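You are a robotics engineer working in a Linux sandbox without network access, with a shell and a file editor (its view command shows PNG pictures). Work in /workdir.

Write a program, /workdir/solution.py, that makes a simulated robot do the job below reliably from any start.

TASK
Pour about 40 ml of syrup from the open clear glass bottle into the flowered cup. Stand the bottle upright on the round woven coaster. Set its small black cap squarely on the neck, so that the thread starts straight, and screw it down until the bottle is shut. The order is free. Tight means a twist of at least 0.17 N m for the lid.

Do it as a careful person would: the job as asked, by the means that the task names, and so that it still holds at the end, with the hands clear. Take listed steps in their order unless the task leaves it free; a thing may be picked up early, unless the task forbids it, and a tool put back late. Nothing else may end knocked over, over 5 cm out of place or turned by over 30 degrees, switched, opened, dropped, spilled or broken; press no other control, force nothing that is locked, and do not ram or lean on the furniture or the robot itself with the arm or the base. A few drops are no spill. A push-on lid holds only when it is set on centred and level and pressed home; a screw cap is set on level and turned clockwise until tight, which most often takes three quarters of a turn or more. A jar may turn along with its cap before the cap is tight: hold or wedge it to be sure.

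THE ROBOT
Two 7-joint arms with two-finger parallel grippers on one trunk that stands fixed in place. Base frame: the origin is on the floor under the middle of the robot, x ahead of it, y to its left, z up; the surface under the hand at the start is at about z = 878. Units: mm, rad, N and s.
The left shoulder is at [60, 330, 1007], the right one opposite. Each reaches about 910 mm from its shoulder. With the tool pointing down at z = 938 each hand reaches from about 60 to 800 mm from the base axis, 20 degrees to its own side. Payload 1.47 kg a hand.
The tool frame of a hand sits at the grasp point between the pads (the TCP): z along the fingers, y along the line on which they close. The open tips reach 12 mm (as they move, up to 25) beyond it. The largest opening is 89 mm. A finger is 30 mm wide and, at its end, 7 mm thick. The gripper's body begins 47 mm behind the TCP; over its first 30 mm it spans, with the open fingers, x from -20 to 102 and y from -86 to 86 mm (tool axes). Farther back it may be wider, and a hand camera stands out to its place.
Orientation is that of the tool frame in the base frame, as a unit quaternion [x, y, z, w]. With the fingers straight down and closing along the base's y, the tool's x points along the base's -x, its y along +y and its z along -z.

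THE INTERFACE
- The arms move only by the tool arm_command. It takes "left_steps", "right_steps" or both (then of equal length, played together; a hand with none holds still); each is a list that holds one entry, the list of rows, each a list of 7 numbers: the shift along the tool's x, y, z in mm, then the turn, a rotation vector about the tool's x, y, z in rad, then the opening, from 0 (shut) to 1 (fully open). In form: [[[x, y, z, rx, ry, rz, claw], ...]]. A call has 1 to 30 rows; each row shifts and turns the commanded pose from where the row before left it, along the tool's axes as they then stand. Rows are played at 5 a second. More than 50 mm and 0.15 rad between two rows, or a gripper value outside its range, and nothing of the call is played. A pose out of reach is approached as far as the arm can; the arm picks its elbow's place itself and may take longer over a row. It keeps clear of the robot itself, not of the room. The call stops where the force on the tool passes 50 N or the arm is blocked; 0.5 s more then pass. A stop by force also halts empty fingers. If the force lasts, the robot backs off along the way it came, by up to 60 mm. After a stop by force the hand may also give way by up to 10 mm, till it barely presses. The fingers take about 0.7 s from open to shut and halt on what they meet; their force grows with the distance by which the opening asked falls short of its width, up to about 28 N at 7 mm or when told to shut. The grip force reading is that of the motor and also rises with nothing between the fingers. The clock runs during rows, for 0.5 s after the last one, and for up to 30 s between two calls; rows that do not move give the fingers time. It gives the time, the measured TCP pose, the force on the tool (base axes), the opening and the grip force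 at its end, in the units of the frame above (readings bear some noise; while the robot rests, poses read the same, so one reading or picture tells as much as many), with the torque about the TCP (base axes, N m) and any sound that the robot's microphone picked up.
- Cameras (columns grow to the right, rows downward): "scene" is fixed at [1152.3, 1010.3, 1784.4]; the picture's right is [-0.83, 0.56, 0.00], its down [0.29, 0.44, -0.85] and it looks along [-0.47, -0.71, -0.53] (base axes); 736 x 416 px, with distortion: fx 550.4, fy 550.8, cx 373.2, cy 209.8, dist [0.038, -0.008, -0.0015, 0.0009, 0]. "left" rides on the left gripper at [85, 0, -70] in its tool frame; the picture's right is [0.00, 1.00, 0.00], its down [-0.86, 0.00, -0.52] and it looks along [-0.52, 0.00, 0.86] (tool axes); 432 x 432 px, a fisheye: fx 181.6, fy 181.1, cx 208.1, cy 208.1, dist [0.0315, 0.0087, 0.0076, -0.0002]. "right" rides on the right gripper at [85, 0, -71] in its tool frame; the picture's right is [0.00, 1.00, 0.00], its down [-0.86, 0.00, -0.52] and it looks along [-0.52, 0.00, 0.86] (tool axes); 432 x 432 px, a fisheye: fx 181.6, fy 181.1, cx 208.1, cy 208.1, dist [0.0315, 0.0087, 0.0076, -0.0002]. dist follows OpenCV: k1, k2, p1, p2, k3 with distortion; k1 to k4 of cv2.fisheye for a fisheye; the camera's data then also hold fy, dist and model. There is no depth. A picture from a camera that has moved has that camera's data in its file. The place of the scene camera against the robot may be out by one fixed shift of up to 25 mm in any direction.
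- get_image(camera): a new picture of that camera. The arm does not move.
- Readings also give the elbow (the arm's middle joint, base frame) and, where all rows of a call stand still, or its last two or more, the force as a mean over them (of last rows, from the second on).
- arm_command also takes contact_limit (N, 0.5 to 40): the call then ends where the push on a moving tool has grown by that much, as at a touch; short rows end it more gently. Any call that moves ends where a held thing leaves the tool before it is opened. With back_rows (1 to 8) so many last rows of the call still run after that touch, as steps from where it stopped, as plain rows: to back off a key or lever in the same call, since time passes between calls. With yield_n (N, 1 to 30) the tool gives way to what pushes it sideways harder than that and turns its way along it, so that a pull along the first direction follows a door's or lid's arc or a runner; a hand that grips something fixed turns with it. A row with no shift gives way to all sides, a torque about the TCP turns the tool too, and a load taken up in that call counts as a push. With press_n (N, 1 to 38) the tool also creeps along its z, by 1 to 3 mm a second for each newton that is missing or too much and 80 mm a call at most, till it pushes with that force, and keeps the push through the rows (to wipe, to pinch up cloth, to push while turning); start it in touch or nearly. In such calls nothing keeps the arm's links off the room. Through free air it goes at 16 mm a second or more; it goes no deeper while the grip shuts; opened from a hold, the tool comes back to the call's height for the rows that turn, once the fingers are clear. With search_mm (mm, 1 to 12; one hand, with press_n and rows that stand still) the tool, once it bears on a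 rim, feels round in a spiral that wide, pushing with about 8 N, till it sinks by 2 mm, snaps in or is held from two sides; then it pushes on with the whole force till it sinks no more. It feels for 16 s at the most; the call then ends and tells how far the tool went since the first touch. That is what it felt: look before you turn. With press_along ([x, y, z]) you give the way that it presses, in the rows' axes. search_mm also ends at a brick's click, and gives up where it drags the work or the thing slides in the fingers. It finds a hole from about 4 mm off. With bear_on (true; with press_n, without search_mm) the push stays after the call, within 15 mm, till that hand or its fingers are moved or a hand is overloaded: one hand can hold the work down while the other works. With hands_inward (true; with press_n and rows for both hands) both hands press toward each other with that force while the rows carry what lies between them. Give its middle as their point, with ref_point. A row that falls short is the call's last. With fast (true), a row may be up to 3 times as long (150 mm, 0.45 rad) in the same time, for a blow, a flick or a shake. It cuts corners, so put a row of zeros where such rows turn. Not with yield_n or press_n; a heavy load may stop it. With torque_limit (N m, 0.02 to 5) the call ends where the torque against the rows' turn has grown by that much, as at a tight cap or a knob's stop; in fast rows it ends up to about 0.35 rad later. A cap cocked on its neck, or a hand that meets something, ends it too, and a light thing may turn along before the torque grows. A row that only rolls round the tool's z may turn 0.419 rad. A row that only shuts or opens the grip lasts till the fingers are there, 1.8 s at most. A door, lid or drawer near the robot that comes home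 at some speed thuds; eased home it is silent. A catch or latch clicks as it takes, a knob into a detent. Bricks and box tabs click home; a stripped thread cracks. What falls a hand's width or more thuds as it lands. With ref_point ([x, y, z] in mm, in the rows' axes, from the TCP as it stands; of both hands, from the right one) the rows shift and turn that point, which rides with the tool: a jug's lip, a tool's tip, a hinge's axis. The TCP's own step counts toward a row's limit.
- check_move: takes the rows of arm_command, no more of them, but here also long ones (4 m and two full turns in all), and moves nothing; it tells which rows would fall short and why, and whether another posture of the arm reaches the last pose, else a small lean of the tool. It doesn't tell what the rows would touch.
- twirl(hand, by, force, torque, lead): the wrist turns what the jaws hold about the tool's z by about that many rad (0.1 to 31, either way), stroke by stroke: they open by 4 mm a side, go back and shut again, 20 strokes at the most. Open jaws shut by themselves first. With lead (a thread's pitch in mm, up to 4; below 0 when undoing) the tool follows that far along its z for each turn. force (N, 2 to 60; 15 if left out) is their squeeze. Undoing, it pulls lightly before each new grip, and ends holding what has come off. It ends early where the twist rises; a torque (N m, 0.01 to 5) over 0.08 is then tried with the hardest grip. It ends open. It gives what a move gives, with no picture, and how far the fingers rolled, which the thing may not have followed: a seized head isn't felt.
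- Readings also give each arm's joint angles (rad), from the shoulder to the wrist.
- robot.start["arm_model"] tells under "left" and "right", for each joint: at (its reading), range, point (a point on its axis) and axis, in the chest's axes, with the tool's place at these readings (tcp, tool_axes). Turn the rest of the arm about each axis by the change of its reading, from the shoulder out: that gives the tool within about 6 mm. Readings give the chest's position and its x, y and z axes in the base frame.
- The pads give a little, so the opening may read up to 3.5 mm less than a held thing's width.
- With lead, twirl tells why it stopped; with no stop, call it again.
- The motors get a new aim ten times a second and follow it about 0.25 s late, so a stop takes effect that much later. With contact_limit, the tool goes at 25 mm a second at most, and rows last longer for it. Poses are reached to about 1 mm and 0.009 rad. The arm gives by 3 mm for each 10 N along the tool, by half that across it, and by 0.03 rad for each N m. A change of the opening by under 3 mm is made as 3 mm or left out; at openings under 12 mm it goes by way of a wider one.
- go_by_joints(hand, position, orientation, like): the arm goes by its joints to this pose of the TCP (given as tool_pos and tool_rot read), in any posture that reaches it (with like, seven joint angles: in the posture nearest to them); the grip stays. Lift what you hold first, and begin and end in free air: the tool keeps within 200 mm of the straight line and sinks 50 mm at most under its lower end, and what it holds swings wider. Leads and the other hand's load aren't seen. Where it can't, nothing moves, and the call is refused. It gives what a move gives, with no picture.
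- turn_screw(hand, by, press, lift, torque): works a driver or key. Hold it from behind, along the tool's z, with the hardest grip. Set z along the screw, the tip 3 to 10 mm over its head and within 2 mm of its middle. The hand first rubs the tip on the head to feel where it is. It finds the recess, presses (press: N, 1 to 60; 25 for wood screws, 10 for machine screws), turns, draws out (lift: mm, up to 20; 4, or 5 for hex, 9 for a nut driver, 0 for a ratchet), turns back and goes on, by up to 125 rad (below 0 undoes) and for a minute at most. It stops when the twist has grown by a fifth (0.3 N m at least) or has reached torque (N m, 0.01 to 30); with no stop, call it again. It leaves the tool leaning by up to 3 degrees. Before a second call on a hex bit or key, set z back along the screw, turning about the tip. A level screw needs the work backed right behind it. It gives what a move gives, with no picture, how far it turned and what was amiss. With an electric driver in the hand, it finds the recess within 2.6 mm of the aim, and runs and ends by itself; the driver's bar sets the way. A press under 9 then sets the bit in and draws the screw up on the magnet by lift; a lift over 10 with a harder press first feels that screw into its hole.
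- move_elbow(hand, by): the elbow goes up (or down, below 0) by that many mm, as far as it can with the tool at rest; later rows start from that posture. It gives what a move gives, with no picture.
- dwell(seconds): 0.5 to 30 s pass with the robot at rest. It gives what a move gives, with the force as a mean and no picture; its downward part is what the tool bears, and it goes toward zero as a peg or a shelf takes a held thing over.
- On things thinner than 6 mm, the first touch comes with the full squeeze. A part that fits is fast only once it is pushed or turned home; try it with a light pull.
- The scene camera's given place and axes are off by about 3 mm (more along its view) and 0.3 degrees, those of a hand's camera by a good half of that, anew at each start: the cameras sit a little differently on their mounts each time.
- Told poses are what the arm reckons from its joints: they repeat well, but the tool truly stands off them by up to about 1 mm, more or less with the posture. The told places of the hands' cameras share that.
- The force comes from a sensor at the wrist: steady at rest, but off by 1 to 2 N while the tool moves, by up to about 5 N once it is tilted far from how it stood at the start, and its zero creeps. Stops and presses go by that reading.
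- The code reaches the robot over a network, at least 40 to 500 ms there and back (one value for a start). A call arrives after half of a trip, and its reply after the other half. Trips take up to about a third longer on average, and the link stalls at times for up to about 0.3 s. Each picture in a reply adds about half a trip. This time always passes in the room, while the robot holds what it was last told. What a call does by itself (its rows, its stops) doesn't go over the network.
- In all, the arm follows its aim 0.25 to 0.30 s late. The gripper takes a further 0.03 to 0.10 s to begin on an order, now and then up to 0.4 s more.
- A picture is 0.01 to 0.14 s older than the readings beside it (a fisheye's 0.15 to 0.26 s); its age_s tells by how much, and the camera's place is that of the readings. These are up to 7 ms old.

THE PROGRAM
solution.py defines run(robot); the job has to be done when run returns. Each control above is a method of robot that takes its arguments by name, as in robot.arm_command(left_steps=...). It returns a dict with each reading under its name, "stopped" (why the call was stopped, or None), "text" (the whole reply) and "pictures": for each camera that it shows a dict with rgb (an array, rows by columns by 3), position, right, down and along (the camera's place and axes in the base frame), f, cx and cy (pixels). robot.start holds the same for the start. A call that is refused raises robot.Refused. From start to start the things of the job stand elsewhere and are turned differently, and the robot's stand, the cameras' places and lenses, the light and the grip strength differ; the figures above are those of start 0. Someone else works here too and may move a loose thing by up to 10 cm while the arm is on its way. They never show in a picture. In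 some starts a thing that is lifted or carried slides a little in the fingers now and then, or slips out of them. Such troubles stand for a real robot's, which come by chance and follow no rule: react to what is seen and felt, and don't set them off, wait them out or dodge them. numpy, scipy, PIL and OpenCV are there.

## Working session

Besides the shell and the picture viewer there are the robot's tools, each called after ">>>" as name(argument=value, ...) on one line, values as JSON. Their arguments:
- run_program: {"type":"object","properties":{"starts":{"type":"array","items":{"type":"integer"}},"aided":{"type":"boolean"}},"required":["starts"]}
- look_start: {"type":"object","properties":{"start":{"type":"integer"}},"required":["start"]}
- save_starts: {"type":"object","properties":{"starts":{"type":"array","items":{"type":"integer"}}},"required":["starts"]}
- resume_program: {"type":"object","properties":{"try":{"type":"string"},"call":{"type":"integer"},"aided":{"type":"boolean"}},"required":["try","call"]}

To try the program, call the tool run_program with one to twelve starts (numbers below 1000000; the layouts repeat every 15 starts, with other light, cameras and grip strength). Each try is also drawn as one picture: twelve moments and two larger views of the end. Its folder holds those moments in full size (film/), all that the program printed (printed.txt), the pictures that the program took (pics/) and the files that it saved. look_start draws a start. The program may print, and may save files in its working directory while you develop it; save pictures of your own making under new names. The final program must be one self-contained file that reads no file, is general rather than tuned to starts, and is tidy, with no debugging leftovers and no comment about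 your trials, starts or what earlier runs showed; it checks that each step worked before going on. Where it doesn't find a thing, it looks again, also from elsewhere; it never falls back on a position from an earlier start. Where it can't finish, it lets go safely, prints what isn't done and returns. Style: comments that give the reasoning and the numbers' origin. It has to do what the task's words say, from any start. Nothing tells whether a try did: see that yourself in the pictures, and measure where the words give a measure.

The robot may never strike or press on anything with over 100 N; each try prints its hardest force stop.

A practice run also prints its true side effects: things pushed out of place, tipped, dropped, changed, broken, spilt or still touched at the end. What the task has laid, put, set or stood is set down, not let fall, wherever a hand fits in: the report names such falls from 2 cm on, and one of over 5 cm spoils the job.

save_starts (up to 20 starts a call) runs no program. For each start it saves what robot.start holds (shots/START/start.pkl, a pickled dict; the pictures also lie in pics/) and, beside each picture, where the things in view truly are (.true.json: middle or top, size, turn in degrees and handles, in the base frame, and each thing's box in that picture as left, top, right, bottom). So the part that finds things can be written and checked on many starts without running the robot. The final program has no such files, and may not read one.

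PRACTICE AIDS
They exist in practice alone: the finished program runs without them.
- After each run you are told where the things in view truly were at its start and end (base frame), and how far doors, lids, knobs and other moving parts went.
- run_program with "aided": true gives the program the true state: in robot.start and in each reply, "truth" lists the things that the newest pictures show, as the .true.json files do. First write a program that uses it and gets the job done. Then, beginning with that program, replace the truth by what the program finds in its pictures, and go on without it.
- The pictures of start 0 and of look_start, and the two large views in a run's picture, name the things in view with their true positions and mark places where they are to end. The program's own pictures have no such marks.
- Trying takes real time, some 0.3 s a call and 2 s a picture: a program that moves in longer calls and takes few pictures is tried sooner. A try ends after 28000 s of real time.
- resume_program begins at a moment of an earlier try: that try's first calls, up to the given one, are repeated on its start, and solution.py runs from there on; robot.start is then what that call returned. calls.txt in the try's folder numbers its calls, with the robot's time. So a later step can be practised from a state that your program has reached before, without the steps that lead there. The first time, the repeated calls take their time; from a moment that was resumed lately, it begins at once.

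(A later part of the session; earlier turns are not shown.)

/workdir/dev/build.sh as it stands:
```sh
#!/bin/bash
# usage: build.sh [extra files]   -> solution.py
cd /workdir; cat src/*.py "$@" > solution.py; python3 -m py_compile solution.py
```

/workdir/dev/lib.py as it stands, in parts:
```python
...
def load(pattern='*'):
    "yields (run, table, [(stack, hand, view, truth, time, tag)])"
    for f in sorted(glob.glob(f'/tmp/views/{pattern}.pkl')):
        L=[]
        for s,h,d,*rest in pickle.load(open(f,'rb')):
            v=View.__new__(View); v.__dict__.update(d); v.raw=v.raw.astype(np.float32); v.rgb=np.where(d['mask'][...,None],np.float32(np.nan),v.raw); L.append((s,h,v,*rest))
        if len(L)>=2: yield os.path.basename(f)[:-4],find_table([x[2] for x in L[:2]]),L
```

```bash
cd /workdir && cat src/60_job.py; cat dev/aid1.py dev/logger.py
```

```text
# ======================================================================= the job

class Job:
    def __init__(self, robot):
        self.body = Body(robot)
        self.places = self.body.places
        self.table = None
        self.yaw = 0.0  # of the standing bottle's long axis
        self.views = []  # the close pictures that its place and yaw come from
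        self.holder = None  # the hand that is shut on the bottle
        self.full = None  # ml in the bottle at first
        self.tilt = None  # that the last pulse reached
        self.lag = 0.0  # degrees by which the syrup runs later than reckoned
        self.cap_in_hand = None  # the middle of its rim from the TCP, while the right hand has it
        self.bad_spots = []
        self.ready_for_cap = False

    # ---- looking

    def survey(self, names):
        """Look over the whole table, from ever new places, until the named things are found."""
        body, views = self.body, []
        hands = [hand for hand in HANDS if hand != self.holder]
        for x, y, azimuth in ((520, 170, -40), (400, 200, 10), (640, 300, -90), (520, 60, -10)):
            for hand in hands:
                side = SIDE[hand]
                if y < 150 and OTHER[hand] in hands:
                    body.park(OTHER[hand])
                try:
                    body.go_to_one_of(hand, [(np.array([x, side * y, SAFE_Z + 30]),
                                              tool_axes(side * rad(azimuth + more), rad(pitch)), abs(more) / 20)
                                             for more in (0, -20, 20) for pitch in (80, 65)])
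                except Setback:
                    continue
                views.append(body.picture(hand))
            self.table = self.table or find_table(views)
            found = find_things(views, self.table, names) if self.table else {}
            self.places.update(found, **{"tray": self.table.tray} if self.table else {})
            if set(names) <= set(found):
                return
        raise Setback("cannot find the " + " and the ".join(sorted(set(names) - set(found))))

    def observe(self, hand, name):
        """Take a picture and note where things now stand. Gives it if it shows `name`."""
        view = self.body.picture(hand)
        near = {thing: place for thing, place in self.places.items()
                if thing == name or thing in ("cup", "cap", "coaster") and apart(view.lens, place) < 400}
        found = find_things([view], self.table, near)
        for thing, place in found.items():
            if thing == name or apart(place, self.places[thing]) > 15:
                self.places[thing] = place
        return view if name in found else None

    def look(self, hand, name, aside=0.0, others_way=()):
        """See a thing from close by, where it is now: from several sides, and searching if need be."""
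        height, distance = {"bottle": (30, 330), "cup": (CUP_H, 320), "cap": (10, 260), "coaster": (0, 320)}[name]
        for attempt, more in enumerate((0, 50, -50, 0, 50, -50)):
            if attempt == 3 or name not in self.places:
                self.survey([name])
            place = self.places[name]
            azimuth = azimuth_of(place - self.body.arms[hand].shoulder) - SIDE[hand] * rad(aside + more)
            self.body.take_vantage(hand, place + height * UP, distance, azimuth, others_way)
            view = self.observe(hand, name)
            if view and apart(place, self.places[name]) < 60:  # else look again, with it in the middle
                return view
        raise Setback(f"cannot get a good look at the {name}")

    def inspect_bottle(self):
        """Its place and the way its oval is turned, from two sides."""
        hand = "left" if self.places["bottle"][1] > 0 else "right"
        self.body.park(OTHER[hand])
        self.views = [self.look(hand, "bottle", 45)]
        first = self.places["bottle"]
        self.views.append(self.look(hand, "bottle", -15))
        if apart(first, self.places["bottle"]) > 15:
            del self.views[0]
        self.places["bottle"], self.yaw = fit_bottle(self.views, self.table, self.places["bottle"], None)

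    def is_bare(self, spot, radius):
        """Whether there is nothing but table within `radius` of a spot."""
        sizes = {"cup": HANDLE_REACH, "cap": CAP_R, "coaster": COASTER_R}
        return self.table.margin(spot) > radius and all(
            apart(spot, self.places[name]) > radius + sizes[name] for name in sizes if name in self.places)

    def free_spots(self, step):
        """Places on the table with room for the bottle and the fingers round it."""
        return [spot for spot in grid((340, 820), (-480, 480), step, TABLE).reshape(-1, 3) if self.is_bare(spot, 55)]

    # ---- taking, carrying and setting down the bottle

    def close_in(self, hand, azimuth, stage):
        """Go to a pose of the approach and take the bottle's place afresh from there."""
        body, expected = self.body, self.places["bottle"]
        body.move(hand, [approach(expected, azimuth)[stage]], 30.0)
        view = self.observe(hand, "bottle")
        if not view or apart(expected, self.places["bottle"]) > 20:
            body.move(hand, [approach(expected, azimuth)[1]], 30.0)
            raise Setback("the bottle is not where it was")
        self.views.append(view)
        self.places["bottle"], self.yaw = fit_bottle(self.views, self.table, self.places["bottle"], self.yaw)

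    def shut_on_bottle(self, hand, azimuth):
        self.body.move(hand, [side_grip(self.places["bottle"], azimuth)], 20.0)
        self.holder = hand
        if not 2 * BOTTLE_B - 6 < self.body.grip(hand, 0) < 2 * BOTTLE_A + 4:
            self.release()
            raise Setback("the fingers did not shut on the bottle")

    def grasp(self, hand, azimuth):
        for stage in (1, 2):
            self.close_in(hand, azimuth, stage)
        self.shut_on_bottle(hand, azimuth)

    def regrip(self):
        """Let the standing bottle settle and grip it anew, which undoes any sag in the fingers."""
        hand = self.holder
        self.holder, self.views, self.yaw = None, [], self.body.azimuth(hand)
        azimuth = self.yaw
        self.body.grip(hand, FULL_OPENING)
        self.close_in(hand, azimuth, 2)
        self.shut_on_bottle(hand, azimuth)

    def foot(self):
        """The place on the table under the upright bottle in the hand."""
        p, R = self.body.pose(self.holder)
        return at(p + R @ HELD_FOOT, TABLE)

    def lift(self):
        """Raise the gripped bottle and see that it has come along; if it slid, grip it anew."""
        body, hand = self.body, self.holder
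        for _ in range(10):
            body.carrier = hand
            del self.places["bottle"]
            self.carry([held(self.foot(), body.azimuth(hand), CARRY_H)])
            sag = read_sag(body.picture(hand))
            if sag < MAX_SAG:
                return
            print(f"The bottle slid {sag:.0f} mm in the fingers.")
            self.set_down()
            self.regrip()
        raise Setback("the bottle keeps sliding")

    def carry(self, poses):
        if not self.body.carrier:
            self.lift()
        self.body.move(self.holder, poses, 20.0, 0.08)  # 100 mm/s: the syrup does not slosh

    def set_down(self):
        """Lower the bottle until what is under it takes the weight."""
        body, hand = self.body, self.holder
        if body.pose(hand)[0][2] > TABLE + CARRY_H + GRIP_H + 5:
            self.carry([held(self.foot(), body.azimuth(hand), CARRY_H)])
        if not body.lower(hand, CARRY_H + 10, 4.0, 2.5):
            raise Setback("the bottle did not touch down")
        self.places["bottle"], body.carrier = self.foot(), None

    def release(self):
        """Open the hand and draw it back along the fingers."""
        body, hand = self.body, self.holder
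        self.places.setdefault("bottle", self.foot())
        self.holder = body.carrier = None
        body.grip(hand, FULL_OPENING)
        body.shift(hand, -BACK_OFF * body.pose(hand)[1][:, 2])

    def put_aside(self):
        """Stand the bottle on the nearest free spot and let go of it."""
        body, hand = self.body, self.holder
        if body.carrier:
            foot, azimuth = self.foot(), body.azimuth(hand)
            routes = [Route(way + retreat(spot, azimuth), cost + apart(foot, spot) / 100, way)
                      for spot in sorted(self.free_spots(40), key=lambda spot: apart(foot, spot))[:20]
                      for way, cost in carries(body.arms[hand].shoulder, foot, azimuth, spot, azimuth)]
            self.carry(body.begin(body.plans(hand, routes, False)).about)
            self.set_down()
        self.release()

    def onward(self, foot, azimuth, goals):
        """The left hand's routes from a grip on the bottle to the goals and beyond."""
        return [Route(way + goal.then, cost + goal.cost, (way, goal)) for goal in goals for way, cost
                in carries(self.body.arms["left"].shoulder, foot, azimuth, goal.foot, goal.azimuth)]

    def taking_routes(self, foot, azimuth, goals, cost, about):
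        return [Route(approach(foot, azimuth) + route.poses, route.cost + cost, about)
                for route in self.onward(foot, azimuth, goals)]

    def restage(self, goals):
        """Plans for either hand to stand the bottle, turned, where the left hand can take it well.

        For this short way the fingers may also shut askew on the oval."""
        body, foot, plans = self.body, self.places["bottle"], []
        shoulder = body.arms["left"].shoulder
        stages = [(spot, azimuth_of(spot - shoulder) - rad(slant)) for spot in self.free_spots(55)
                  if 420 < apart(spot, shoulder) < 820 for slant in (-20, 5, 30, 55)]
        routes = [Route(approach(*stage), apart(foot, stage[0]) / 400, stage) for stage in stages]
        routes = [route for stage in body.shortlist("left", routes, 50, ignore=["bottle"])
                  for route in self.taking_routes(*stage, goals[:3], apart(foot, stage[0]) / 400, stage)]
        stages = body.shortlist("left", routes, 24, ignore=["bottle"])
        for hand in HANDS:
            grips = [(self.yaw + askew, 3 * abs(np.sin(askew))) for askew in rad(np.arange(0, 360, 15))]
            routes = [Route(approach(foot, grip[0]) + [held(foot, grip[0], CARRY_H)], grip[1], grip) for grip in grips]
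            routes = [Route(approach(foot, azimuth) + way + retreat(spot, end), grip_cost + cost + rank / 10,
                            (hand, azimuth, spot, end))
                      for azimuth, grip_cost in body.shortlist(hand, routes, 4)
                      for rank, (spot, yaw) in enumerate(stages)
                      for end in azimuth + yaw - self.yaw + np.array([0, np.pi])
                      for way, cost in carries(body.arms[hand].shoulder, foot, azimuth, spot, end)]
            plans += body.plans(hand, routes, True)
        return plans

    def take_bottle(self, make_goals):
        """Get the bottle into the left hand, along its long axis, in a posture fit for the goals."""
        body = self.body
        for restaged in range(3):
            self.inspect_bottle()
            for hand in HANDS:
                body.park(hand)
            goals = make_goals()
            routes = [route for end, askew in product((0, 180), (0, 10, -10))
                      for route in self.taking_routes(self.places["bottle"], self.yaw + rad(end + askew), goals,
                                                      abs(askew) / 10, self.yaw + rad(end + askew))]
            direct = body.plans("left", routes, True)
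            detours = [] if direct and direct[0].cost < 7 + 3 * restaged else self.restage(goals)
            if not detours:
                return self.grasp("left", body.begin(direct).about)
            hand, azimuth, spot, end = body.begin(detours).about
            self.grasp(hand, azimuth)
            routes = [Route(way + retreat(spot, end), cost, way)
                      for way, cost in carries(body.arms[hand].shoulder, self.foot(), azimuth, spot, end)]
            self.carry(body.begin(body.plans(hand, routes, False)).about)
            self.set_down()
            self.release()
        raise Setback("no good grip on the bottle")

    def bring_bottle(self, make_goals):
        """Carry the bottle in the left hand to one of the goals, and give that goal."""
        body = self.body
        for _ in range(3):
            if self.holder != "left":
                self.take_bottle(make_goals)
            body.park("right")
            try:
                route = body.begin(body.plans("left", self.onward(self.foot(), body.azimuth("left"), make_goals()), False))
            except Setback:  # not from this posture: take it anew
                self.put_aside()
                continue
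            way, goal = route.about
            self.carry(way)
            return goal
        raise Setback("no clear way for the bottle")

    def best_goals(self, goals):
        routes = [Route([held(goal.foot, goal.azimuth, CARRY_H)] + goal.then, goal.cost, goal) for goal in goals]
        return self.body.shortlist("left", routes, 12, ignore=["bottle"])

    # ---- pouring

    def pouring_goals(self):
        """Spots beside the cup where the bottle can stand, with bare table behind it to read the level against."""
        cup, goals = self.places["cup"], []
        for azimuth, side in product(rad(np.arange(-180, 180, 10)), (1, -1)):
            foot = cup - POUR_OFFSET * heading(azimuth + side * np.pi / 2)
            if self.is_bare(foot, 50):
                spoilt = sum(not self.is_bare(foot + heading(azimuth) * ahead, 22) for ahead in (90, 130, 170, 210))
                goal = Goal(foot, azimuth, [], 2.5 * spoilt, side)
                goal.then.extend([held(foot, azimuth, 0)] + approach(foot, azimuth)[2:] + pour_path(cup, goal, 0, EMPTY_TILT))
                goals.append(goal)
        return self.best_goals(goals)

    def leaning(self):
        return np.degrees(np.arccos(min((self.body.pose("left")[1] @ HELD_AXES)[2, 2], 1)))

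    def pulse(self, goal, tilt):
        """Tip the bottle over the cup to `tilt` degrees, let it run, and bring it upright."""
        body, cup = self.body, self.places["cup"]
        try:
            self.carry(pour_path(cup, goal, 0, DRY_TILT))
            if not self.observe("right", "cup") or apart(cup, self.places["cup"]) > 20:
                raise Setback("the cup is not under the lip")
            cup = self.places["cup"]
            body.move("left", pour_path(cup, goal, DRY_TILT, tilt), 10.0, 0.04)
            self.tilt = self.leaning()
            body.call("dwell", seconds=RUN_TIME)
            body.move("left", pour_path(cup, goal, tilt, DRY_TILT), 10.0, 0.08)  # the last drop falls meanwhile
        finally:
            self.carry(pour_path(cup, goal, self.leaning(), 0))

    def pour(self):
        """Pour in short pulses and read the level after each, so as to creep up on the amount."""
        self.look("right", "cup")
        goal = self.bring_bottle(self.pouring_goals)
        planned = self.places["cup"]
        self.set_down()
        self.look("right", "cup", others_way=goal.then)
        if apart(planned, self.places["cup"]) > 15:
            raise Setback("the cup has been moved")
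        for _ in range(8):
            self.regrip()
            left = read_level(self.views[-1], self.places["bottle"], self.yaw)
            self.full = self.full or left
            if self.tilt:
                self.lag += 0.6 * (self.tilt - (EMPTY_TILT - left / ML_PER_DEGREE) - self.lag)
            print(f"{self.full - left:.1f} ml poured", round(left, 1), self.tilt, round(self.lag, 2))
            self.tilt, missing = None, AMOUNT - (self.full - left)
            if missing < 3:
                return
            # The arm misses a tilt by up to half a degree, so aim a little short.
            keep = left - missing + 1 + missing / 5
            self.pulse(goal, EMPTY_TILT + self.lag - keep / ML_PER_DEGREE)
            self.set_down()
        raise Setback("the syrup does not run")

    # ---- capping

    def capping_goals(self):
        """Spots that the right hand reaches from above, with the left arm clear of the cap."""
        left, right = (self.body.arms[hand].shoulder for hand in HANDS)
        cap, goals = self.places["cap"], []
        for spot, slant in product(self.free_spots(35), rad((10, -20, -45, -70))):
            azimuth = azimuth_of(spot - left) + slant
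            clear = min(apart(spot - heading(azimuth) * back, cap) for back in range(0, 400, 40))
            if 290 < apart(spot, right) < 490 and clear > 125 and all(apart(spot, bad) > 50 for bad in self.bad_spots):
                cost = max(190 - clear, 0) / 25 + max(apart(spot, right) - 440, 0) / 30 + apart(spot, cap) / 400
                goals.append(Goal(spot, azimuth, [held(spot, azimuth, 0)] + approach(spot, azimuth)[2:], cost))
        return self.best_goals(goals)

    def cap_routes(self):
        """From over the cap down to it, and with it onto the neck; pitched where it lies too far out."""
        cap, mouth = self.places["cap"], self.places["bottle"] + BOTTLE_H * UP
        shoulder = self.body.arms["right"].shoulder
        routes = []
        for pitch, azimuth, swivel in product((90, 75, 60), rad(np.arange(0, 360, 30)), rad((0, 45, -45))):
            (R, rim), (R2, rim2) = cap_grip(azimuth, rad(pitch)), cap_grip(azimuth + swivel, rad(pitch))
            p, p2 = cap - rim, mouth - rim2
            # High up the arm reaches less far, so it draws in as it rises.
            inward = -heading(azimuth_of(p - shoulder)) * max(apart(p, shoulder) - 470, 0)
            there = [(at(p + inward * 1.5, SAFE_Z), R, FREE), (p + 75 * UP, R, FREE), (p, R, FREE)]
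            onward = [(p + 60 * UP, R, FREE), (at(p + inward, p2[2] + HOVER), R, FREE), (p2 + HOVER * UP, R2, CLOSE)]
            routes.append(Route(there + onward + [(p2 - OVERLAP * UP, R2, CLOSE)],
                                (90 - pitch) / 10 + abs(swivel), (R, rim, onward)))
        return routes

    def pick_cap(self):
        """Take the cap from above and bring it over the neck."""
        body = self.body
        self.look("right", "cap")
        plans = body.plans("right", self.cap_routes(), True, ignore=["cap"])
        if not plans:
            self.bad_spots.append(self.places["bottle"])
            self.ready_for_cap = False
            raise Setback("the cap cannot be reached with the bottle here")
        R, rim, onward = body.begin(plans).about
        body.grip("right", 62)
        expected = self.places["cap"]
        body.move("right", [(expected - rim + 75 * UP, R)])
        if not self.observe("right", "cap") or apart(expected, self.places["cap"]) > 15:
            raise Setback("the cap is not where it was")
        p = self.places["cap"] - rim
        body.move("right", [(p + 28 * UP, R)], 20.0)
        # The tips feel for the table; a touch much sooner is on the cap itself.
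        touched = body.lower("right", 40, 3.0, 3.0)
        if not touched or body.pose("right")[0][2] > p[2] + 5:
            body.shift("right", 60 * UP)
            raise Setback("the fingers did not go down round the cap")
        body.move("right", [(at(p, body.pose("right")[0][2] + TIP_GAP), R)])
        if abs(body.grip("right", 0) - 2 * CAP_R) > 4:
            body.grip("right", 62)
            body.shift("right", 60 * UP)
            raise Setback("the fingers did not shut on the cap")
        self.cap_in_hand = R.T @ rim
        del self.places["cap"]
        body.move("right", onward[:1], 20.0)
        body.picture("right")
        body.move("right", onward[1:], 25.0, 0.1)

    def seat_cap(self):
        """Set the cap over the neck and let go. Gives the middle of the bottle's mouth.

        The camera sees the collar where it saw the cap, so its own error cancels. The
        cap may have slid in the fingers, so its height is felt: first off centre, where
        it must meet the lip."""
        body = self.body
        mouth = locate_neck(body.picture("right"), self.places["bottle"]) + BOTTLE_H * UP
        R = body.pose("right")[1]
        over = mouth - R @ self.cap_in_hand
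        body.move("right", [(over + 20 * UP + 9 * R[:, 1], R)], 10.0)
        if not body.lower("right", 32, 3.0):
            body.move("right", [(over + HOVER * UP, R)], 10.0)
            raise Setback("the cap did not meet the lip")
        lip = body.pose("right")[0][2]
        body.move("right", [(over + 9 * R[:, 1] + (lip + 5 - over[2]) * UP, R), (at(over, lip + 5), R)], 4.0, within=1.0)

        def sunk():
            return lip - body.pose("right")[0][2] > OVERLAP / 2

        body.lower("right", OVERLAP + 13, 7.0)
        if not sunk():  # there is hardly more than 1 mm of play: feel for the way in
            body.play("right", body.still("right", 8), press_n=7, search_mm=5, press_along=(R.T @ -UP).tolist())
        if not sunk():
            body.move("right", [(at(over, lip + HOVER), R)], 10.0)
            raise Setback("the cap did not go over the neck")
        mouth = at(body.pose("right")[0] + R @ self.cap_in_hand, mouth[2])
        self.cap_in_hand = None
        body.grip("right", 56)
        return mouth

    def screw_cap(self, mouth):
        body = self.body
        R = tool_axes(body.azimuth("right"), np.pi / 2)
        body.move("right", [(mouth + 8 * UP, R)], 10.0, within=1.2)  # the pads then cover the cap but not the collar
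        rolled = 0.0
        for _ in range(3):
            reply = body.call("twirl", hand="right", by=6.0, force=15, torque=TIGHT, lead=PITCH)
            rolled += reply["fingers rolled"]
            if "torque" in (reply["stopped"] or ""):
                break
        else:
            raise GiveUp("the cap does not get tight")
        body.grip("right", 70)
        body.shift("right", 50 * UP)
        body.grip("right", FULL_OPENING)

    def cap(self):
        if self.cap_in_hand is None:
            self.look("right", "cap")
            if not self.ready_for_cap:
                self.bring_bottle(self.capping_goals)
                self.set_down()
                self.regrip()
                self.ready_for_cap = True
            self.pick_cap()
        self.screw_cap(self.seat_cap())

    # ---- the coaster

    def coaster_goals(self):
        coaster = self.places["coaster"]
        return self.best_goals([Goal(coaster, azimuth, [held(coaster, azimuth, 65)]
                                     + retreat(coaster + COASTER_H * UP, azimuth), 0.0)
                                for azimuth in rad(np.arange(-180, 180, 15))])

    def stand_on_coaster(self):
        body = self.body
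        self.look("right", "coaster")
        goal = self.bring_bottle(self.coaster_goals)
        self.carry([held(goal.foot, goal.azimuth, 65)])  # high enough to see under it
        self.look("right", "coaster")
        coaster = self.places["coaster"]
        if apart(coaster, goal.foot) > 25:
            raise Setback("the coaster has been moved")
        body.park("right")
        self.carry([held(coaster, goal.azimuth, CARRY_H)])
        self.set_down()
        self.release()
        if not self.observe("left", "bottle") or apart(self.places["bottle"], coaster) > 15:
            raise Setback("the bottle is not on the coaster")

    # ---- when something goes wrong

    def recover(self):
        """Bring what is known in line with what the hands really hold."""
        body = self.body
        if self.holder and body.width(self.holder) < 2 * BOTTLE_B - 8:
            self.release()
        if self.holder == "right":
            self.put_aside()
        if self.cap_in_hand is not None and body.width("right") < 2 * CAP_R - 6:
            self.cap_in_hand = None
        if self.cap_in_hand is None:
            body.grip("right", FULL_OPENING)

    def attempt(self, step):
        for _ in range(6):
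            try:
                self.recover()
                return step()
            except Setback as setback:
                print(f"Setback: {setback}.")
        raise GiveUp("too many setbacks")


def run(robot):
    job = Job(robot)
    job.attempt(lambda: job.survey(["bottle", "cup", "cap", "coaster"]))
    for step in (job.pour, job.cap, job.stand_on_coaster):
        job.attempt(step)
    for hand in HANDS:
        job.body.park(hand)

def find_things(views,table,near):
    T=ROBOT.truth
    return {n:at(T[n]['centre'],TABLE) for n in near if n in T}
def fit_bottle(views,table,near,y): t=ROBOT.truth['bottle']; return at(t['centre'],TABLE),rad(t['yaw'])
def locate_neck(view,near): t=ROBOT.truth['bottle']; return at(t['centre'],TABLE)

import pickle, traceback, sys, os
np.set_printoptions(precision=2, suppress=True, linewidth=200)
NAMES={'syrup bottle':'bottle','floral cup':'cup','woven coaster':'coaster','lid':'cap'}
class Logged:
    def __init__(s, robot): s._r=robot; s.start=robot.start; s.Refused=robot.Refused; s.log=[]; s.truth={}; s.job=None; s.last=None; s._note(robot.start)
    def _note(s,r):
        for t in r.get('truth',[]):
            if t['name'] in NAMES and t['centre'][0]<990: s.truth[NAMES[t['name']]]={**t,'centre':list(np.array(t['centre'])-19.5*heading(rad(t['yaw'])))} if t['name']=='floral cup' else t
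    def __getattr__(s,name):
        def f(**kw):
            st='>'.join(x.name for x in traceback.extract_stack() if x.name not in ('f','call','attempt','run','<module>','<lambda>') and 'solution' in x.filename)
            r=getattr(s._r,name)(**kw); b=s.job and s.job.body
            s.log.append((name,(st,b and b.carrier,b and {k:v.copy() for k,v in b.places.items()}),kw,dict(r))); s._note(r)
            if (r.get('stopped') and 'contact_limit' not in kw) or name=='twirl' or 'search_mm' in kw or 'short' in r['text'][:300]:
                print(' ',len(s.log),r.get('time'),st,name,r.get('stopped'),{k:v for k,v in r.items() if not k.startswith(('left','right','chest','stopped')) and k not in('text','truth','pictures','stopped','time')}, r['text'][:200] if name=='check_move' else '')
            return r
        return f
    def save(s): pickle.dump((dict(s.start),s.log),open('log.pkl','wb'))
_job_init=Job.__init__
def _ji(self,robot): _job_init(self,robot); robot.job=self
Job.__init__=_ji
_run=run
def run(robot):
    global ROBOT
    ROBOT=robot=Logged(robot)
    try: _run(robot)
    except Exception: traceback.print_exc(file=sys.stdout)
    finally:
        robot.save(); print('calls',len(robot.log),'time',robot.job.body.now['time'])
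```

```bash
cd /workdir && cat dev/lib.py dev/data.py dev/v1.py dev/fake.py dev/f2.sh dev/slides.py dev/tr.py dev/resume.py dev/ed.py; ls runs; df -h /workdir /tmp | cat; free -g
```

```text
import pickle,sys,time,glob,json,os
os.chdir('/workdir')
for f in sorted(glob.glob('src/*.py')): exec(compile(open(f).read(),f,'exec'))
np.set_printoptions(precision=2, suppress=True, linewidth=200)
NAMES={'syrup bottle':'bottle','floral cup':'cup','woven coaster':'coaster','lid':'cap'}
class Dummy: pass
def body_of(s):
    r=Dummy(); r.start=s; return Body(r)
def view_of(b,pic,h): return View(pic,b.pose(h),b.width(h),b.balls(OTHER[h]))
def axis_of(t): return {**t,'centre':list(np.array(t['centre'])-19.5*heading(rad(t['yaw'])))} if t['name']=='floral cup' else t
def truth_of(l): return {NAMES[t['name']]:axis_of(t) for t in l if t['name'] in NAMES and t['centre'][0]<990}
def shot(i):
    s=pickle.load(open(f'shots/{i}/start.pkl','rb')); b=body_of(s); T={}
    for f in glob.glob(f'shots/{i}/pics/*.true.json'):
        t=json.load(open(f)); T.update(truth_of(t if isinstance(t,list) else t['things']))
    return s,[view_of(b,s['pictures'][h],h) for h in HANDS],T
def show(ims,cols,name='s'):
    ims=[np.nan_to_num(np.asarray(i,np.float32),nan=0).clip(0,255).astype(np.uint8) for i in ims]
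    ims=[np.dstack([i]*3) if i.ndim==2 else i for i in ims]
    H=max(i.shape[0] for i in ims)+2; W=max(i.shape[1] for i in ims)+2
    o=np.full(((len(ims)+cols-1)//cols*H,cols*W,3),60,np.uint8)
    for k,i in enumerate(ims): o[k//cols*H:k//cols*H+i.shape[0],k%cols*W:k%cols*W+i.shape[1]]=i
    cv2.imwrite(f'pics/{name}.png',o[:,:,::-1])
def label(im,text):
    im=np.ascontiguousarray(np.nan_to_num(im).clip(0,255).astype(np.uint8))
    if im.ndim==2: im=np.dstack([im]*3)
    cv2.putText(im,str(text),(2,11),0,0.4,(0,255,0),1); return im
def views_of(run):
    "[(tag, hand, view, truth, readings)] of a logged run"
    s,log=pickle.load(open(f'{run}/log.pkl','rb')); b=body_of(s); out=[]; T=truth_of(s.get('truth',[]))
    for n,tag,kw,r in log:
        if 'left_tool_pos' in r: b.now=r
        if n=='get_image' and kw['camera']!='scene':
            T={**T,**truth_of(r.get('truth',[]))}; b.carrier=tag[1] if isinstance(tag,tuple) else None
            out.append((tag,kw['camera'],view_of(b,r['pictures'][kw['camera']],kw['camera']),T,b.now))
    return out
def pix(view,P):
    P=np.asarray(P,float); local=(P-view.lens)@view.axes.T; off=np.linalg.norm(local[...,:2],axis=-1)+1e-9
    return view.middle+view.focal*local[...,:2]*(view.image_radius(np.arctan2(off,local[...,2]))/off)[...,None]
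def crop(view,target,half,n=200,masked=False):
    "upright pinhole crop round a 3-D point, `half` mm each way"
    d=target-view.lens; d=d/np.linalg.norm(d); r=np.cross(d,UP); r/=np.linalg.norm(r); u=np.cross(r,d)
    a=np.linspace(-half,half,n); P=target+a[None,:,None]*r-a[:,None,None]*u
    def to(Q):
        q=np.asarray(Q,float)-view.lens; q=q*((target-view.lens)@d/(q@d))[...,None]+view.lens-target
        return np.stack([(q@r+half),(half-q@u)],-1)/(2*half)*(n-1)
    return view.sample(P,masked),to
def dots(im,to,Q,col=(0,255,0)):
    for x,y in to(np.reshape(Q,(-1,3))):
        if 0<=x<im.shape[1]-1 and 0<=y<im.shape[0]-1: im[int(round(y)),int(round(x))]=col
    return im
def stack(tag): return tag[0] if isinstance(tag,tuple) else tag
COLS=[(255,80,80),(80,255,80),(100,140,255),(255,255,80),(255,80,255),(80,255,255),(255,255,255),(255,160,60)]
def plot(curves,w=520,h=340,title=''):
    im=np.zeros((h,w,3),np.uint8); X=np.concatenate([np.asarray(c[0],float) for c in curves]); Y=np.concatenate([np.asarray(c[1],float) for c in curves])
    x0,x1,y0,y1=np.nanmin(X),np.nanmax(X),np.nanmin(Y),np.nanmax(Y)
    for k in range(9):
        x=30+k*(w-40)//8; cv2.line(im,(x,0),(x,h-14),(50,50,50)); cv2.putText(im,f'{x0+(x1-x0)*k/8:.3g}',(x-12,h-2),0,0.35,(200,200,200))
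    for k in range(5):
        y=h-20-k*(h-30)//4; cv2.line(im,(30,y),(w,y),(50,50,50)); cv2.putText(im,f'{y0+(y1-y0)*k/4:.3g}',(0,y),0,0.35,(200,200,200))
    for k,(x,y,*m) in enumerate(curves):
        p=np.column_stack([30+(np.asarray(x)-x0)/(x1-x0)*(w-40),h-20-(np.asarray(y)-y0)/(y1-y0+1e-9)*(h-30)]); p=p[np.isfinite(p).all(1)].astype(np.int32)
        if m:
            for q in p: cv2.circle(im,tuple(map(int,q)),2,COLS[k%8],-1)
        else: cv2.polylines(im,[p],False,COLS[k%8])
    cv2.putText(im,title,(40,12),0,0.45,(255,255,255)); return im
def load(pattern='*'):
    "yields (run, table, [(stack, hand, view, truth, time, tag)])"
    for f in sorted(glob.glob(f'/tmp/views/{pattern}.pkl')):
        L=[]
        for s,h,d,*rest in pickle.load(open(f,'rb')):
            v=View.__new__(View); v.__dict__.update(d); v.raw=v.raw.astype(np.float32); v.rgb=np.where(d['mask'][...,None],np.float32(np.nan),v.raw); L.append((s,h,v,*rest))
        if len(L)>=2: yield os.path.basename(f)[:-4],find_table([x[2] for x in L[:2]]),L
"data.py: caches the views of all logged runs as /tmp/views/RUN.pkl"
exec(open('/workdir/dev/lib.py').read())
os.makedirs('/tmp/views',exist_ok=True)
for run in sorted(glob.glob('runs/0*')):
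    n=os.path.basename(run); out=f'/tmp/views/{n}.pkl'
    if n<'008' or n[:3] in('011','012','013','014','015','016') or os.path.exists(out) or not os.path.exists(run+'/log.pkl'): continue
    try: V=views_of(run)
    except Exception as e: print(n,e); continue
    L=[]
    for tag,h,v,T,now in V:
        d=dict(v.__dict__); d['mask']=np.isnan(d.pop('rgb')[...,0]); d['raw']=d['raw'].astype(np.uint8); L.append((stack(tag).replace('>_call','').replace('>picture',''),h,d,T,now['time'],tag))
    pickle.dump(L,open(out,'wb')); print(n,len(L))
exec(open('/workdir/dev/lib.py').read())
def peaks(score,P,n=4):
    S=score.reshape(P.shape[:2]); m=(S==ndimage.maximum_filter(S,7)); idx=np.argsort(-S[m])[:n]; return P[m][idx]
def refine(f,p):
    for half,step,slack in ((6,2,1),(2,.5,0)):
        P=patch(p,half+step/2,step,TABLE).reshape(-1,3)+[step/2,step/2,0]; s=f(P,slack); p=P[np.argmax(s)]
    return p,s.max()
G={'cap':grade_cap,'coaster':grade_coaster,'cup':grade_cup}
for run,table,L in load():
    V=[x[2] for x in L[:2]]; T=L[1][3]
    P=grid((table.near,table.near+640),(table.right,table.left),6,TABLE)
    for name,g in G.items():
        t0=time.time()
        S=np.array([g(v,P.reshape(-1,3),2.5) for v in V]); f=lambda Q,sl: np.max([g(v,Q,sl) for v in V],axis=0)
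        s=np.where(table.margin(P.reshape(-1,3))>20,S.max(axis=0),-1); R=[refine(f,p) for p in peaks(s,P)]
        print(run,name,f'{time.time()-t0:.1f}s',' '.join(f"{apart(p,T[name]['centre']):.0f}:{sc:.2f}({min((apart(p,T[k]['centre']),k) for k in T)[1][:3]})" for p,sc in R), [round(float(g(v,at(T[name]['centre'],TABLE)[None],0)[0]),2) for v in V])
exec(open('/workdir/dev/lib.py').read())
CAPS={2:(630,-200),5:(530,-100),11:(630,-300),14:(580,-150)}
class Refused(Exception): pass
class Fake:
    Refused=Refused
    def __init__(s,i,seed=0):
        st,V,T=shot(i); s.table=find_table(V); s.start=st; b=body_of(st); s.arms=b.arms
        s.q={h:b.joints(h) for h in HANDS}; s.w={h:89. for h in HANDS}; s.t=0; s.pics=0; s.calls=0
        s.P={n:at(t['centre'],TABLE) for n,t in T.items()}; s.yaw=rad(T['bottle']['yaw'])
        if 'cap' not in s.P: s.P['cap']=at(CAPS[i%15],TABLE)
        rng=np.random.default_rng(seed*100+i); s.moved=None
        if seed:
            for _ in range(200):
                n=rng.choice(list(s.P)); p=s.P[n]+heading(rng.uniform(0,7))*rng.uniform(50,100)
                if s.table.margin(p)>45 and all(apart(p,s.P[m])>100 for m in s.P if m!=n) and min(apart(p,a.shoulder) for a in s.arms.values())<{'cap':640}.get(n,875):
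                    s.P[n]=p; s.moved=n; break
            s.yaw+=rng.uniform(-1.5,1.5)
        s.hold=None; s.grasps=0; s.hascap=False
    def pose(s,h):
        p,R,_,_=s.arms[h].forward(s.q[h][None]); return p[0],R[0]
    def reply(s,**k):
        s.calls+=1; d=dict(stopped=None,text='',time=s.t)
        for h in HANDS:
            p,R=s.pose(h); d[h+'_tool_pos']=p; d[h+'_tool_rot']=Rotation.from_matrix(R).as_quat(); d[h+'_joint angles']=s.q[h]; d[h+'_grip_width']=s.w[h]
        d.update(k); return d
    def follow(s,h,rows):
        p,R=s.pose(h); q=s.q[h][None]; ok=True
        for r in rows:
            p1=p+R@r[:3]; R1=R@turn(r[3:6])
            for pp,RR in in_steps((p,R),[(p1,R1)],30,0.12):
                q,re=s.arms[h].solve(pp,RR,q,10,0.02); ok&=bool(re[0])
            p,R=p1,R1
        return q[0],ok
    def check_move(s,**k):
        h='left' if 'left_steps' in k else 'right'
        return dict(text='ok' if s.follow(h,k[h+'_steps'][0])[1] else 'would fall short')
    def arm_command(s,contact_limit=None,press_n=None,**k):
        h='left' if 'left_steps' in k else 'right'; rows=k[h+'_steps'][0]; s.t+=len(rows)*.2+.5; stop=None
        p,R=s.pose(h)
        if contact_limit:
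            z=TABLE+GRIP_H if s.hold and s.hold[0]==h else (TABLE+23+(R[2,0]**2>.01)*3 if p[2]<1000 else TABLE+183-16+26)
            rows=[[*(R.T@(UP*(z-p[2]))),0,0,0,rows[0][6]]]; stop='touch'
        if press_n: rows=[[*(R.T@(UP*-26)),0,0,0,rows[0][6]]]
        s.q[h],ok=s.follow(h,rows); p,R=s.pose(h); claw=rows[-1][6]*89
        if s.hold and s.hold[0]==h:
            s.P['bottle']=at(p+R@HELD_FOOT,TABLE); s.yaw=azimuth_of(R[:,1])+s.hold[1]
            if claw>0: s.hold=None; s.w[h]=claw
        elif claw==0 and s.w[h]>36:
            if apart(p+R@HELD_FOOT,s.P['bottle'])<10 and p[2]<1000:
                s.hold=(h,s.yaw-azimuth_of(R[:,1])); s.w[h]=2*np.hypot(37.5*np.cos(s.hold[1]),26*np.sin(s.hold[1])); s.grasps+=1; s.ws=getattr(s,'ws',[])+[(h[0],int(s.w[h]))]
            else: s.w[h]=35.3; s.cappitch=int(round(np.degrees(np.arcsin(min(1,-R[2,2])))))
        elif claw>0: s.w[h]=claw
        return s.reply(stopped=stop)
    def go_by_joints(s,hand,position,orientation,like):
        q,ok=s.arms[hand].solve(np.array(position),Rotation.from_quat(orientation).as_matrix(),np.array([like]),20,0.02)
        if not ok[0]: raise Refused()
        s.q[hand]=q[0]; s.t+=6; return s.reply()
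    def dwell(s,seconds): s.t+=seconds; return s.reply()
    def twirl(s,**k): s.t+=35; return s.reply(stopped='torque',**{'fingers rolled':4.5})
def picture(b,hand):
    v=Dummy(); p,R=b.pose(hand); v.lens=p+R@LENS; F.pics+=1; F.t+=1; return v
Body.picture=picture
find_table_real=find_table
import traceback
_init=Setback.__init__
def _i(self,msg):
    st=[f.name for f in traceback.extract_stack() if f.filename.startswith('src/')][2:]
    _init(self,'>'.join(st[:4])+':'+msg[:25]); TR.append('>'.join(st[:4]))
Setback.__init__=_i; TR=[]
def run_one(i,seed):
    global F,find_table,find_things,fit_bottle,read_level,next_tilt,locate_held_cap,locate_neck,print
    find_table=find_table_real; F=Fake(i,seed); find_table=lambda v:F.table
    find_things=lambda v,t,near:{n:F.P[n].copy() for n in near}
    fit_bottle=lambda v,t,near,y:(F.P['bottle'].copy(),F.yaw)
    lv=iter([110,90,70,70,70,70,70,70]); read_level=lambda *a:next(lv)
    next_tilt=lambda *a:98.; locate_held_cap=lambda v,c,slid:c; locate_neck=lambda v,p:F.P['bottle'].copy()
    msgs=[]; import builtins; print=lambda *a:msgs.append(' '.join(map(str,a))); t=time.time()
    try: run(F)
    except (GiveUp,Setback) as e: msgs.append('GIVEUP '+str(e))
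    print=builtins.print
    print(i,seed,F.moved,'cpu %.0f sim %.0f pics %d'%(time.time()-t,F.t,F.pics),getattr(F,'ws',0),getattr(F,'cappitch',0),list(dict.fromkeys(TR)),'GIVEUP' if msgs and 'GIVEUP' in msgs[-1] else '',flush=True); TR.clear()
if __name__=='__main__':
    for seed in eval(sys.argv[2]):
        for i in eval(sys.argv[1]): run_one(i,seed)
#!/bin/bash
cd /workdir; export OMP_NUM_THREADS=1 OPENBLAS_NUM_THREADS=1
timeout 560 python3 dev/fake.py "$1" "$3" > /tmp/a.txt 2>&1 &
timeout 560 python3 dev/fake.py "$2" "$3" > /tmp/b.txt 2>&1; wait; cat /tmp/a.txt /tmp/b.txt | sed 's/Setback: //g' | cut -c1-260
exec(open('/workdir/dev/lib.py').read())
for run in sys.argv[1:]:
    try: s,log=pickle.load(open(f'{run}/log.pkl','rb'))
    except Exception as e: print(run,'no log'); continue
    print(run); last={}
    for i,(n,tag,kw,r) in enumerate(log,1):
        T=truth_of(r.get('truth',[]))
        for h in HANDS:
            if h+'_tool_pos' not in r or r[h+'_finger_force']<15: 
                if h+'_tool_pos' in r: last.pop(h,None)
                continue
            k='bottle' if r[h+'_grip_width']>42 else 'cap'
            if k not in T: continue
            R=Rotation.from_quat(r[h+'_tool_rot']).as_matrix(); c=R.T@(np.array(T[k]['centre'])-r[h+'_tool_pos'])
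            if np.linalg.norm(c)>120: continue
            if h in last and np.linalg.norm(c-last[h][0])>3: print('  ',i,r['time'],h,k,last[h][0].round(),'->',c.round(),'z',last[h][1],r[h+'_tool_pos'][2],'dt',round(r['time']-last[h][2],1),'tilt',T[k]['tilt'],(tag[0] if isinstance(tag,tuple) else tag)[-30:])
            last[h]=(c,r[h+'_tool_pos'][2],r['time'])
exec(open('/workdir/dev/lib.py').read())
s,log=pickle.load(open(f'{sys.argv[1]}/log.pkl','rb')); lo,hi=(int(a) for a in sys.argv[2:4]); last=None; T={}
for i,(n,tag,kw,r) in enumerate(log,1):
    ch=''
    for k,t in truth_of(r.get('truth',[])).items():
        v=(t['centre'],t['yaw'],t['tilt'])
        if T.get(k)!=v: ch+=f' {k}{[int(x) for x in t["centre"]]}y{t["yaw"]:.0f}t{t["tilt"]}'; T[k]=v
    if lo<=i<=hi and (ch or n not in('dwell','check_move')):
        h=kw.get('hand') or kw.get('camera') or ('left' if 'left_steps' in kw else 'right')
        print(i,r.get('time',''),tag[0].replace('>_call','').replace('>move>play','')[-22:],n[:6],h[0],np.array(r.get(h+'_tool_pos',[])).round(),r.get(h+'_grip_width',''),r.get(h+'_finger_force',''),r.get(h+'_contact_force',''),'STOP' if r.get('stopped') else '',ch)
"resume.py RUN CALL script.py [extras]: solution.py that goes on from a call of a logged run; script defines go(job)"
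exec(open('/workdir/dev/lib.py').read())
run_,call,script=sys.argv[1:4]
s,log=pickle.load(open(f'{run_}/log.pkl','rb')); tag=log[int(call)][1]
table=find_table([v[2] for v in views_of(run_)[:2]])
src=''.join(open(f).read() for f in sorted(glob.glob('src/*.py')))
src+=f'''
def run(robot):
    robot.start={{**robot.start,'arm_model':{s['arm_model']!r}}}
    job=Job(robot); job.table=Table(*{[float(x) for x in table]!r}); job.places.update({{k:np.array(v) for k,v in { {k:v.tolist() for k,v in tag[2].items()}!r}.items()}})
    b=job.body; b.carrier={tag[1]!r}
    for h in HANDS:
        shut=b.now[h+'_finger_force']>10; b.claw[h]=0.0 if shut else min(b.width(h)/88,1.0)
        if shut and b.width(h)>42: job.holder=h
    go(job)
'''
for f in ['dev/logger.py',*sys.argv[4:],script]: src+=open(f).read()
open('solution.py','w').write(src); print(tag[0],tag[1:],table)
def sub(f,*pairs):
    s=open(f).read()
    for a,b in zip(pairs[::2],pairs[1::2]):
        assert a in s,(f,a)
        s=s.replace(a,b)
    open(f,'w').write(s)
002_start13
003_start6
004_start6
005_start6
006_start6
007_start6
008_start0
008_start1
008_start2
009_start6
010_start1
010_start13
011_start13
012_start1
013_start1
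014_start1
015_start1
016_start1
Filesystem      Size  Used Avail Use% Mounted on
/dev/vda        252G  1.9G   80G   3% /
/dev/vda        252G  1.9G   80G   3% /
               total        used        free      shared  buff/cache   available
Mem:               3           0           3           0           0           3
Swap:              0           0           0
```

```bash
cd /workdir && dev/build.sh dev/logger.py dev/aid1.py && wc solution.py
```

```text
 1375  8548 67891 solution.py
```

>>> run_program(starts=[16,19], aided=true)

```text
start 16: the program ran to its end; ended at 146 s after 103 calls; force stops 0; side effects: none; picture: runs/017_start16/film.png
truly, at the start (base frame, mm): syrup bottle middle [497.0, -187.0, 971.0], turned -42.0 degrees; floral cup middle [685.0, -104.0, 914.0], turned 57.0 degrees; woven coaster middle [415.0, 110.0, 883.0], turned -76.0 degrees
truly, at the end (base frame, mm): syrup bottle middle [497.0, -187.0, 971.0], turned -42.0 degrees; floral cup middle [685.0, -104.0, 914.0], turned 57.0 degrees; woven coaster middle [415.0, 110.0, 883.0], turned -76.0 degrees
Setback: no clear way for the arm.
Setback: no clear way for the arm.
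Setback: no clear way for the arm.
Setback: no clear way for the arm.
Setback: no clear way for the arm.
Setback: no clear way for the arm.
Traceback (most recent call last):
  File "solution.py", line 1366, in run
    try: _run(robot)
         ~~~~^^^^^^^
  File "solution.py", line 1337, in run
    job.attempt(step)
    ~~~~~~~~~~~^^^^^^
  File "solution.py", line 1330, in attempt
    raise GiveUp("too many setbacks")
<run_path>.GiveUp: too many setbacks
calls 103 time 145.5

start 19: the program ran to its end; ended at 183 s after 113 calls; force stops 0; side effects: none; picture: runs/017_start19/film.png
truly, at the start (base frame, mm): syrup bottle middle [832.0, 92.0, 971.0], turned -126.0 degrees; floral cup middle [575.0, 110.0, 914.0], turned 125.0 degrees; woven coaster middle [374.0, 65.0, 883.0], turned -99.0 degrees; lid middle [530.0, 0.0, 891.0], turned -90.0 degrees
truly, at the end (base frame, mm): syrup bottle middle [832.0, 92.0, 971.0], turned -126.0 degrees; floral cup middle [575.0, 110.0, 914.0], turned 125.0 degrees; woven coaster middle [374.0, 65.0, 883.0], turned -99.0 degrees
truly, parts that move: salt mill top turns from 0 (shut) to 360 (open) degrees: 0 at the start, 0 to 0 on the way, 0 at the end; turntable turns from 0 (shut) to 360 (open) degrees: 0 at the start, 0 to 0 on the way, 0 at the end
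Setback: no clear way for the arm.
Setback: no clear way for the arm.
Setback: no clear way for the arm.
Setback: no clear way for the arm.
Setback: no clear way for the arm.
Setback: no clear way for the arm.
Traceback (most recent call last):
  File "solution.py", line 1366, in run
    try: _run(robot)
         ~~~~^^^^^^^
  File "solution.py", line 1337, in run
    job.attempt(step)
    ~~~~~~~~~~~^^^^^^
  File "solution.py", line 1330, in attempt
    raise GiveUp("too many setbacks")
<run_path>.GiveUp: too many setbacks
calls 113 time 182.8
```

```bash
cd /workdir && python3 dev/tr.py runs/017_start16 1 60 | cut -c1-200; python3 - <<'E'
import pickle
s,log=pickle.load(open('runs/017_start16/log.pkl','rb'))
for i,(n,tag,kw,r) in enumerate(log[:60],1):
    if n=='check_move': print(i,tag[0][-60:],r['text'][:200])
E
```

```text
1 0.9 recover>grip>play arm_co r [ 307. -242. 1277.] 88.9 0.1 [0.1, 0.0, -0.1]   bottle[497, -187, 971]y-42t0 cup[674, -120, 914]y57t0 coaster[415, 110, 883]y-76t0
2 7.5 _to_one_of>begin>swing go_by_ l [ 520.  170. 1250.] 88.9 0.0 [0.0, 0.1, 0.2]  
4 8.6 survey>go_to_one_of arm_co l [ 520.  170. 1250.] 88.9 0.1 [0.2, 0.0, 0.1]  
6  survey>picture get_im l []     
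7 16.7 _to_one_of>begin>swing go_by_ r [ 520. -170. 1250.] 88.9 0.0 [-0.1, 0.4, 0.3]   cap[580, -200, 891]y-90t0
9 17.7 survey>go_to_one_of arm_co r [ 520. -170. 1251.] 88.9 0.1 [-0.2, 0.1, 0.0]  
11  survey>picture get_im r []     
12 20.1 recover>grip>play arm_co r [ 520. -170. 1250.] 88.9 0.1 [0.2, -0.1, 0.2]  
14 23.7 e_vantage>go_to_one_of arm_co r [ 599. -193. 1152.] 88.9 0.1 [-0.1, 0.1, 0.0]  
16  r>look>observe>picture get_im r []     
18 28.3 ttle>park>go_to_one_of arm_co l [ 381.  400. 1250.] 88.9 0.1 [0.1, 0.0, -0.1]  
20 31.9 e_vantage>go_to_one_of arm_co r [ 468. -243. 1138.] 88.9 0.1 [0.0, 0.0, 0.0]  
22  e>look>observe>picture get_im r []     
24 35.9 e_vantage>go_to_one_of arm_co r [ 459. -239. 1138.] 88.9 0.2 [0.1, -0.1, 0.4]  
26  e>look>observe>picture get_im r []     
28 39.5 ttle>park>go_to_one_of arm_co r [ 379. -400. 1251.] 88.9 0.0 [0.1, -0.1, -0.2]  
29 43.5 recover>grip>play arm_co r [ 379. -400. 1251.] 88.9 0.2 [-0.1, 0.2, -0.1]  
31 48.0 e_vantage>go_to_one_of arm_co r [ 599. -192. 1150.] 88.9 0.1 [0.1, -0.1, 0.0]  
33  r>look>observe>picture get_im r []     
35 53.1 e_vantage>go_to_one_of arm_co r [ 468. -245. 1140.] 88.9 0.1 [0.1, 0.2, 0.1]  
37  e>look>observe>picture get_im r []     
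39 57.6 e_vantage>go_to_one_of arm_co r [ 441. -217. 1139.] 88.9 0.1 [0.1, -0.2, 0.4]  
41  e>look>observe>picture get_im r []     
43 61.3 ttle>park>go_to_one_of arm_co r [ 378. -400. 1250.] 88.9 0.1 [-0.1, 0.2, -0.1]  
44 65.2 recover>grip>play arm_co r [ 378. -400. 1250.] 88.9 0.0 [0.1, 0.2, 0.2]  
46 69.6 e_vantage>go_to_one_of arm_co r [ 599. -193. 1152.] 88.9 0.0 [0.1, 0.0, 0.2]  
48  r>look>observe>picture get_im r []     
50 74.0 e_vantage>go_to_one_of arm_co r [ 468. -244. 1140.] 88.9 0.0 [0.2, 0.0, -0.1]  
52  e>look>observe>picture get_im r []     
54 78.7 e_vantage>go_to_one_of arm_co r [ 459. -237. 1138.] 88.9 0.1 [0.2, 0.1, 0.1]  
56  e>look>observe>picture get_im r []     
58 82.4 ttle>park>go_to_one_of arm_co r [ 379. -399. 1251.] 88.9 0.0 [-0.1, -0.1, 0.4]  
59 86.4 recover>grip>play arm_co r [ 379. -399. 1251.] 88.9 0.1 [0.0, 0.0, 0.2]  
3 survey>go_to_one_of>begin>in_reach every row is in reach
8 survey>go_to_one_of>begin>in_reach every row is in reach
13 pour>look>take_vantage>go_to_one_of>begin>in_reach every row is in reach
17 >take_bottle>inspect_bottle>park>go_to_one_of>begin>in_reach every row is in reach
19 inspect_bottle>look>take_vantage>go_to_one_of>begin>in_reach every row is in reach
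23 inspect_bottle>look>take_vantage>go_to_one_of>begin>in_reach every row is in reach
27 ur>bring_bottle>take_bottle>park>go_to_one_of>begin>in_reach every row is in reach
30 pour>look>take_vantage>go_to_one_of>begin>in_reach every row is in reach
34 inspect_bottle>look>take_vantage>go_to_one_of>begin>in_reach every row is in reach
38 inspect_bottle>look>take_vantage>go_to_one_of>begin>in_reach every row is in reach
42 ur>bring_bottle>take_bottle>park>go_to_one_of>begin>in_reach every row is in reach
45 pour>look>take_vantage>go_to_one_of>begin>in_reach every row is in reach
49 inspect_bottle>look>take_vantage>go_to_one_of>begin>in_reach every row is in reach
53 inspect_bottle>look>take_vantage>go_to_one_of>begin>in_reach every row is in reach
57 ur>bring_bottle>take_bottle>park>go_to_one_of>begin>in_reach every row is in reach
60 pour>look>take_vantage>go_to_one_of>begin>in_reach every row is in reach
```

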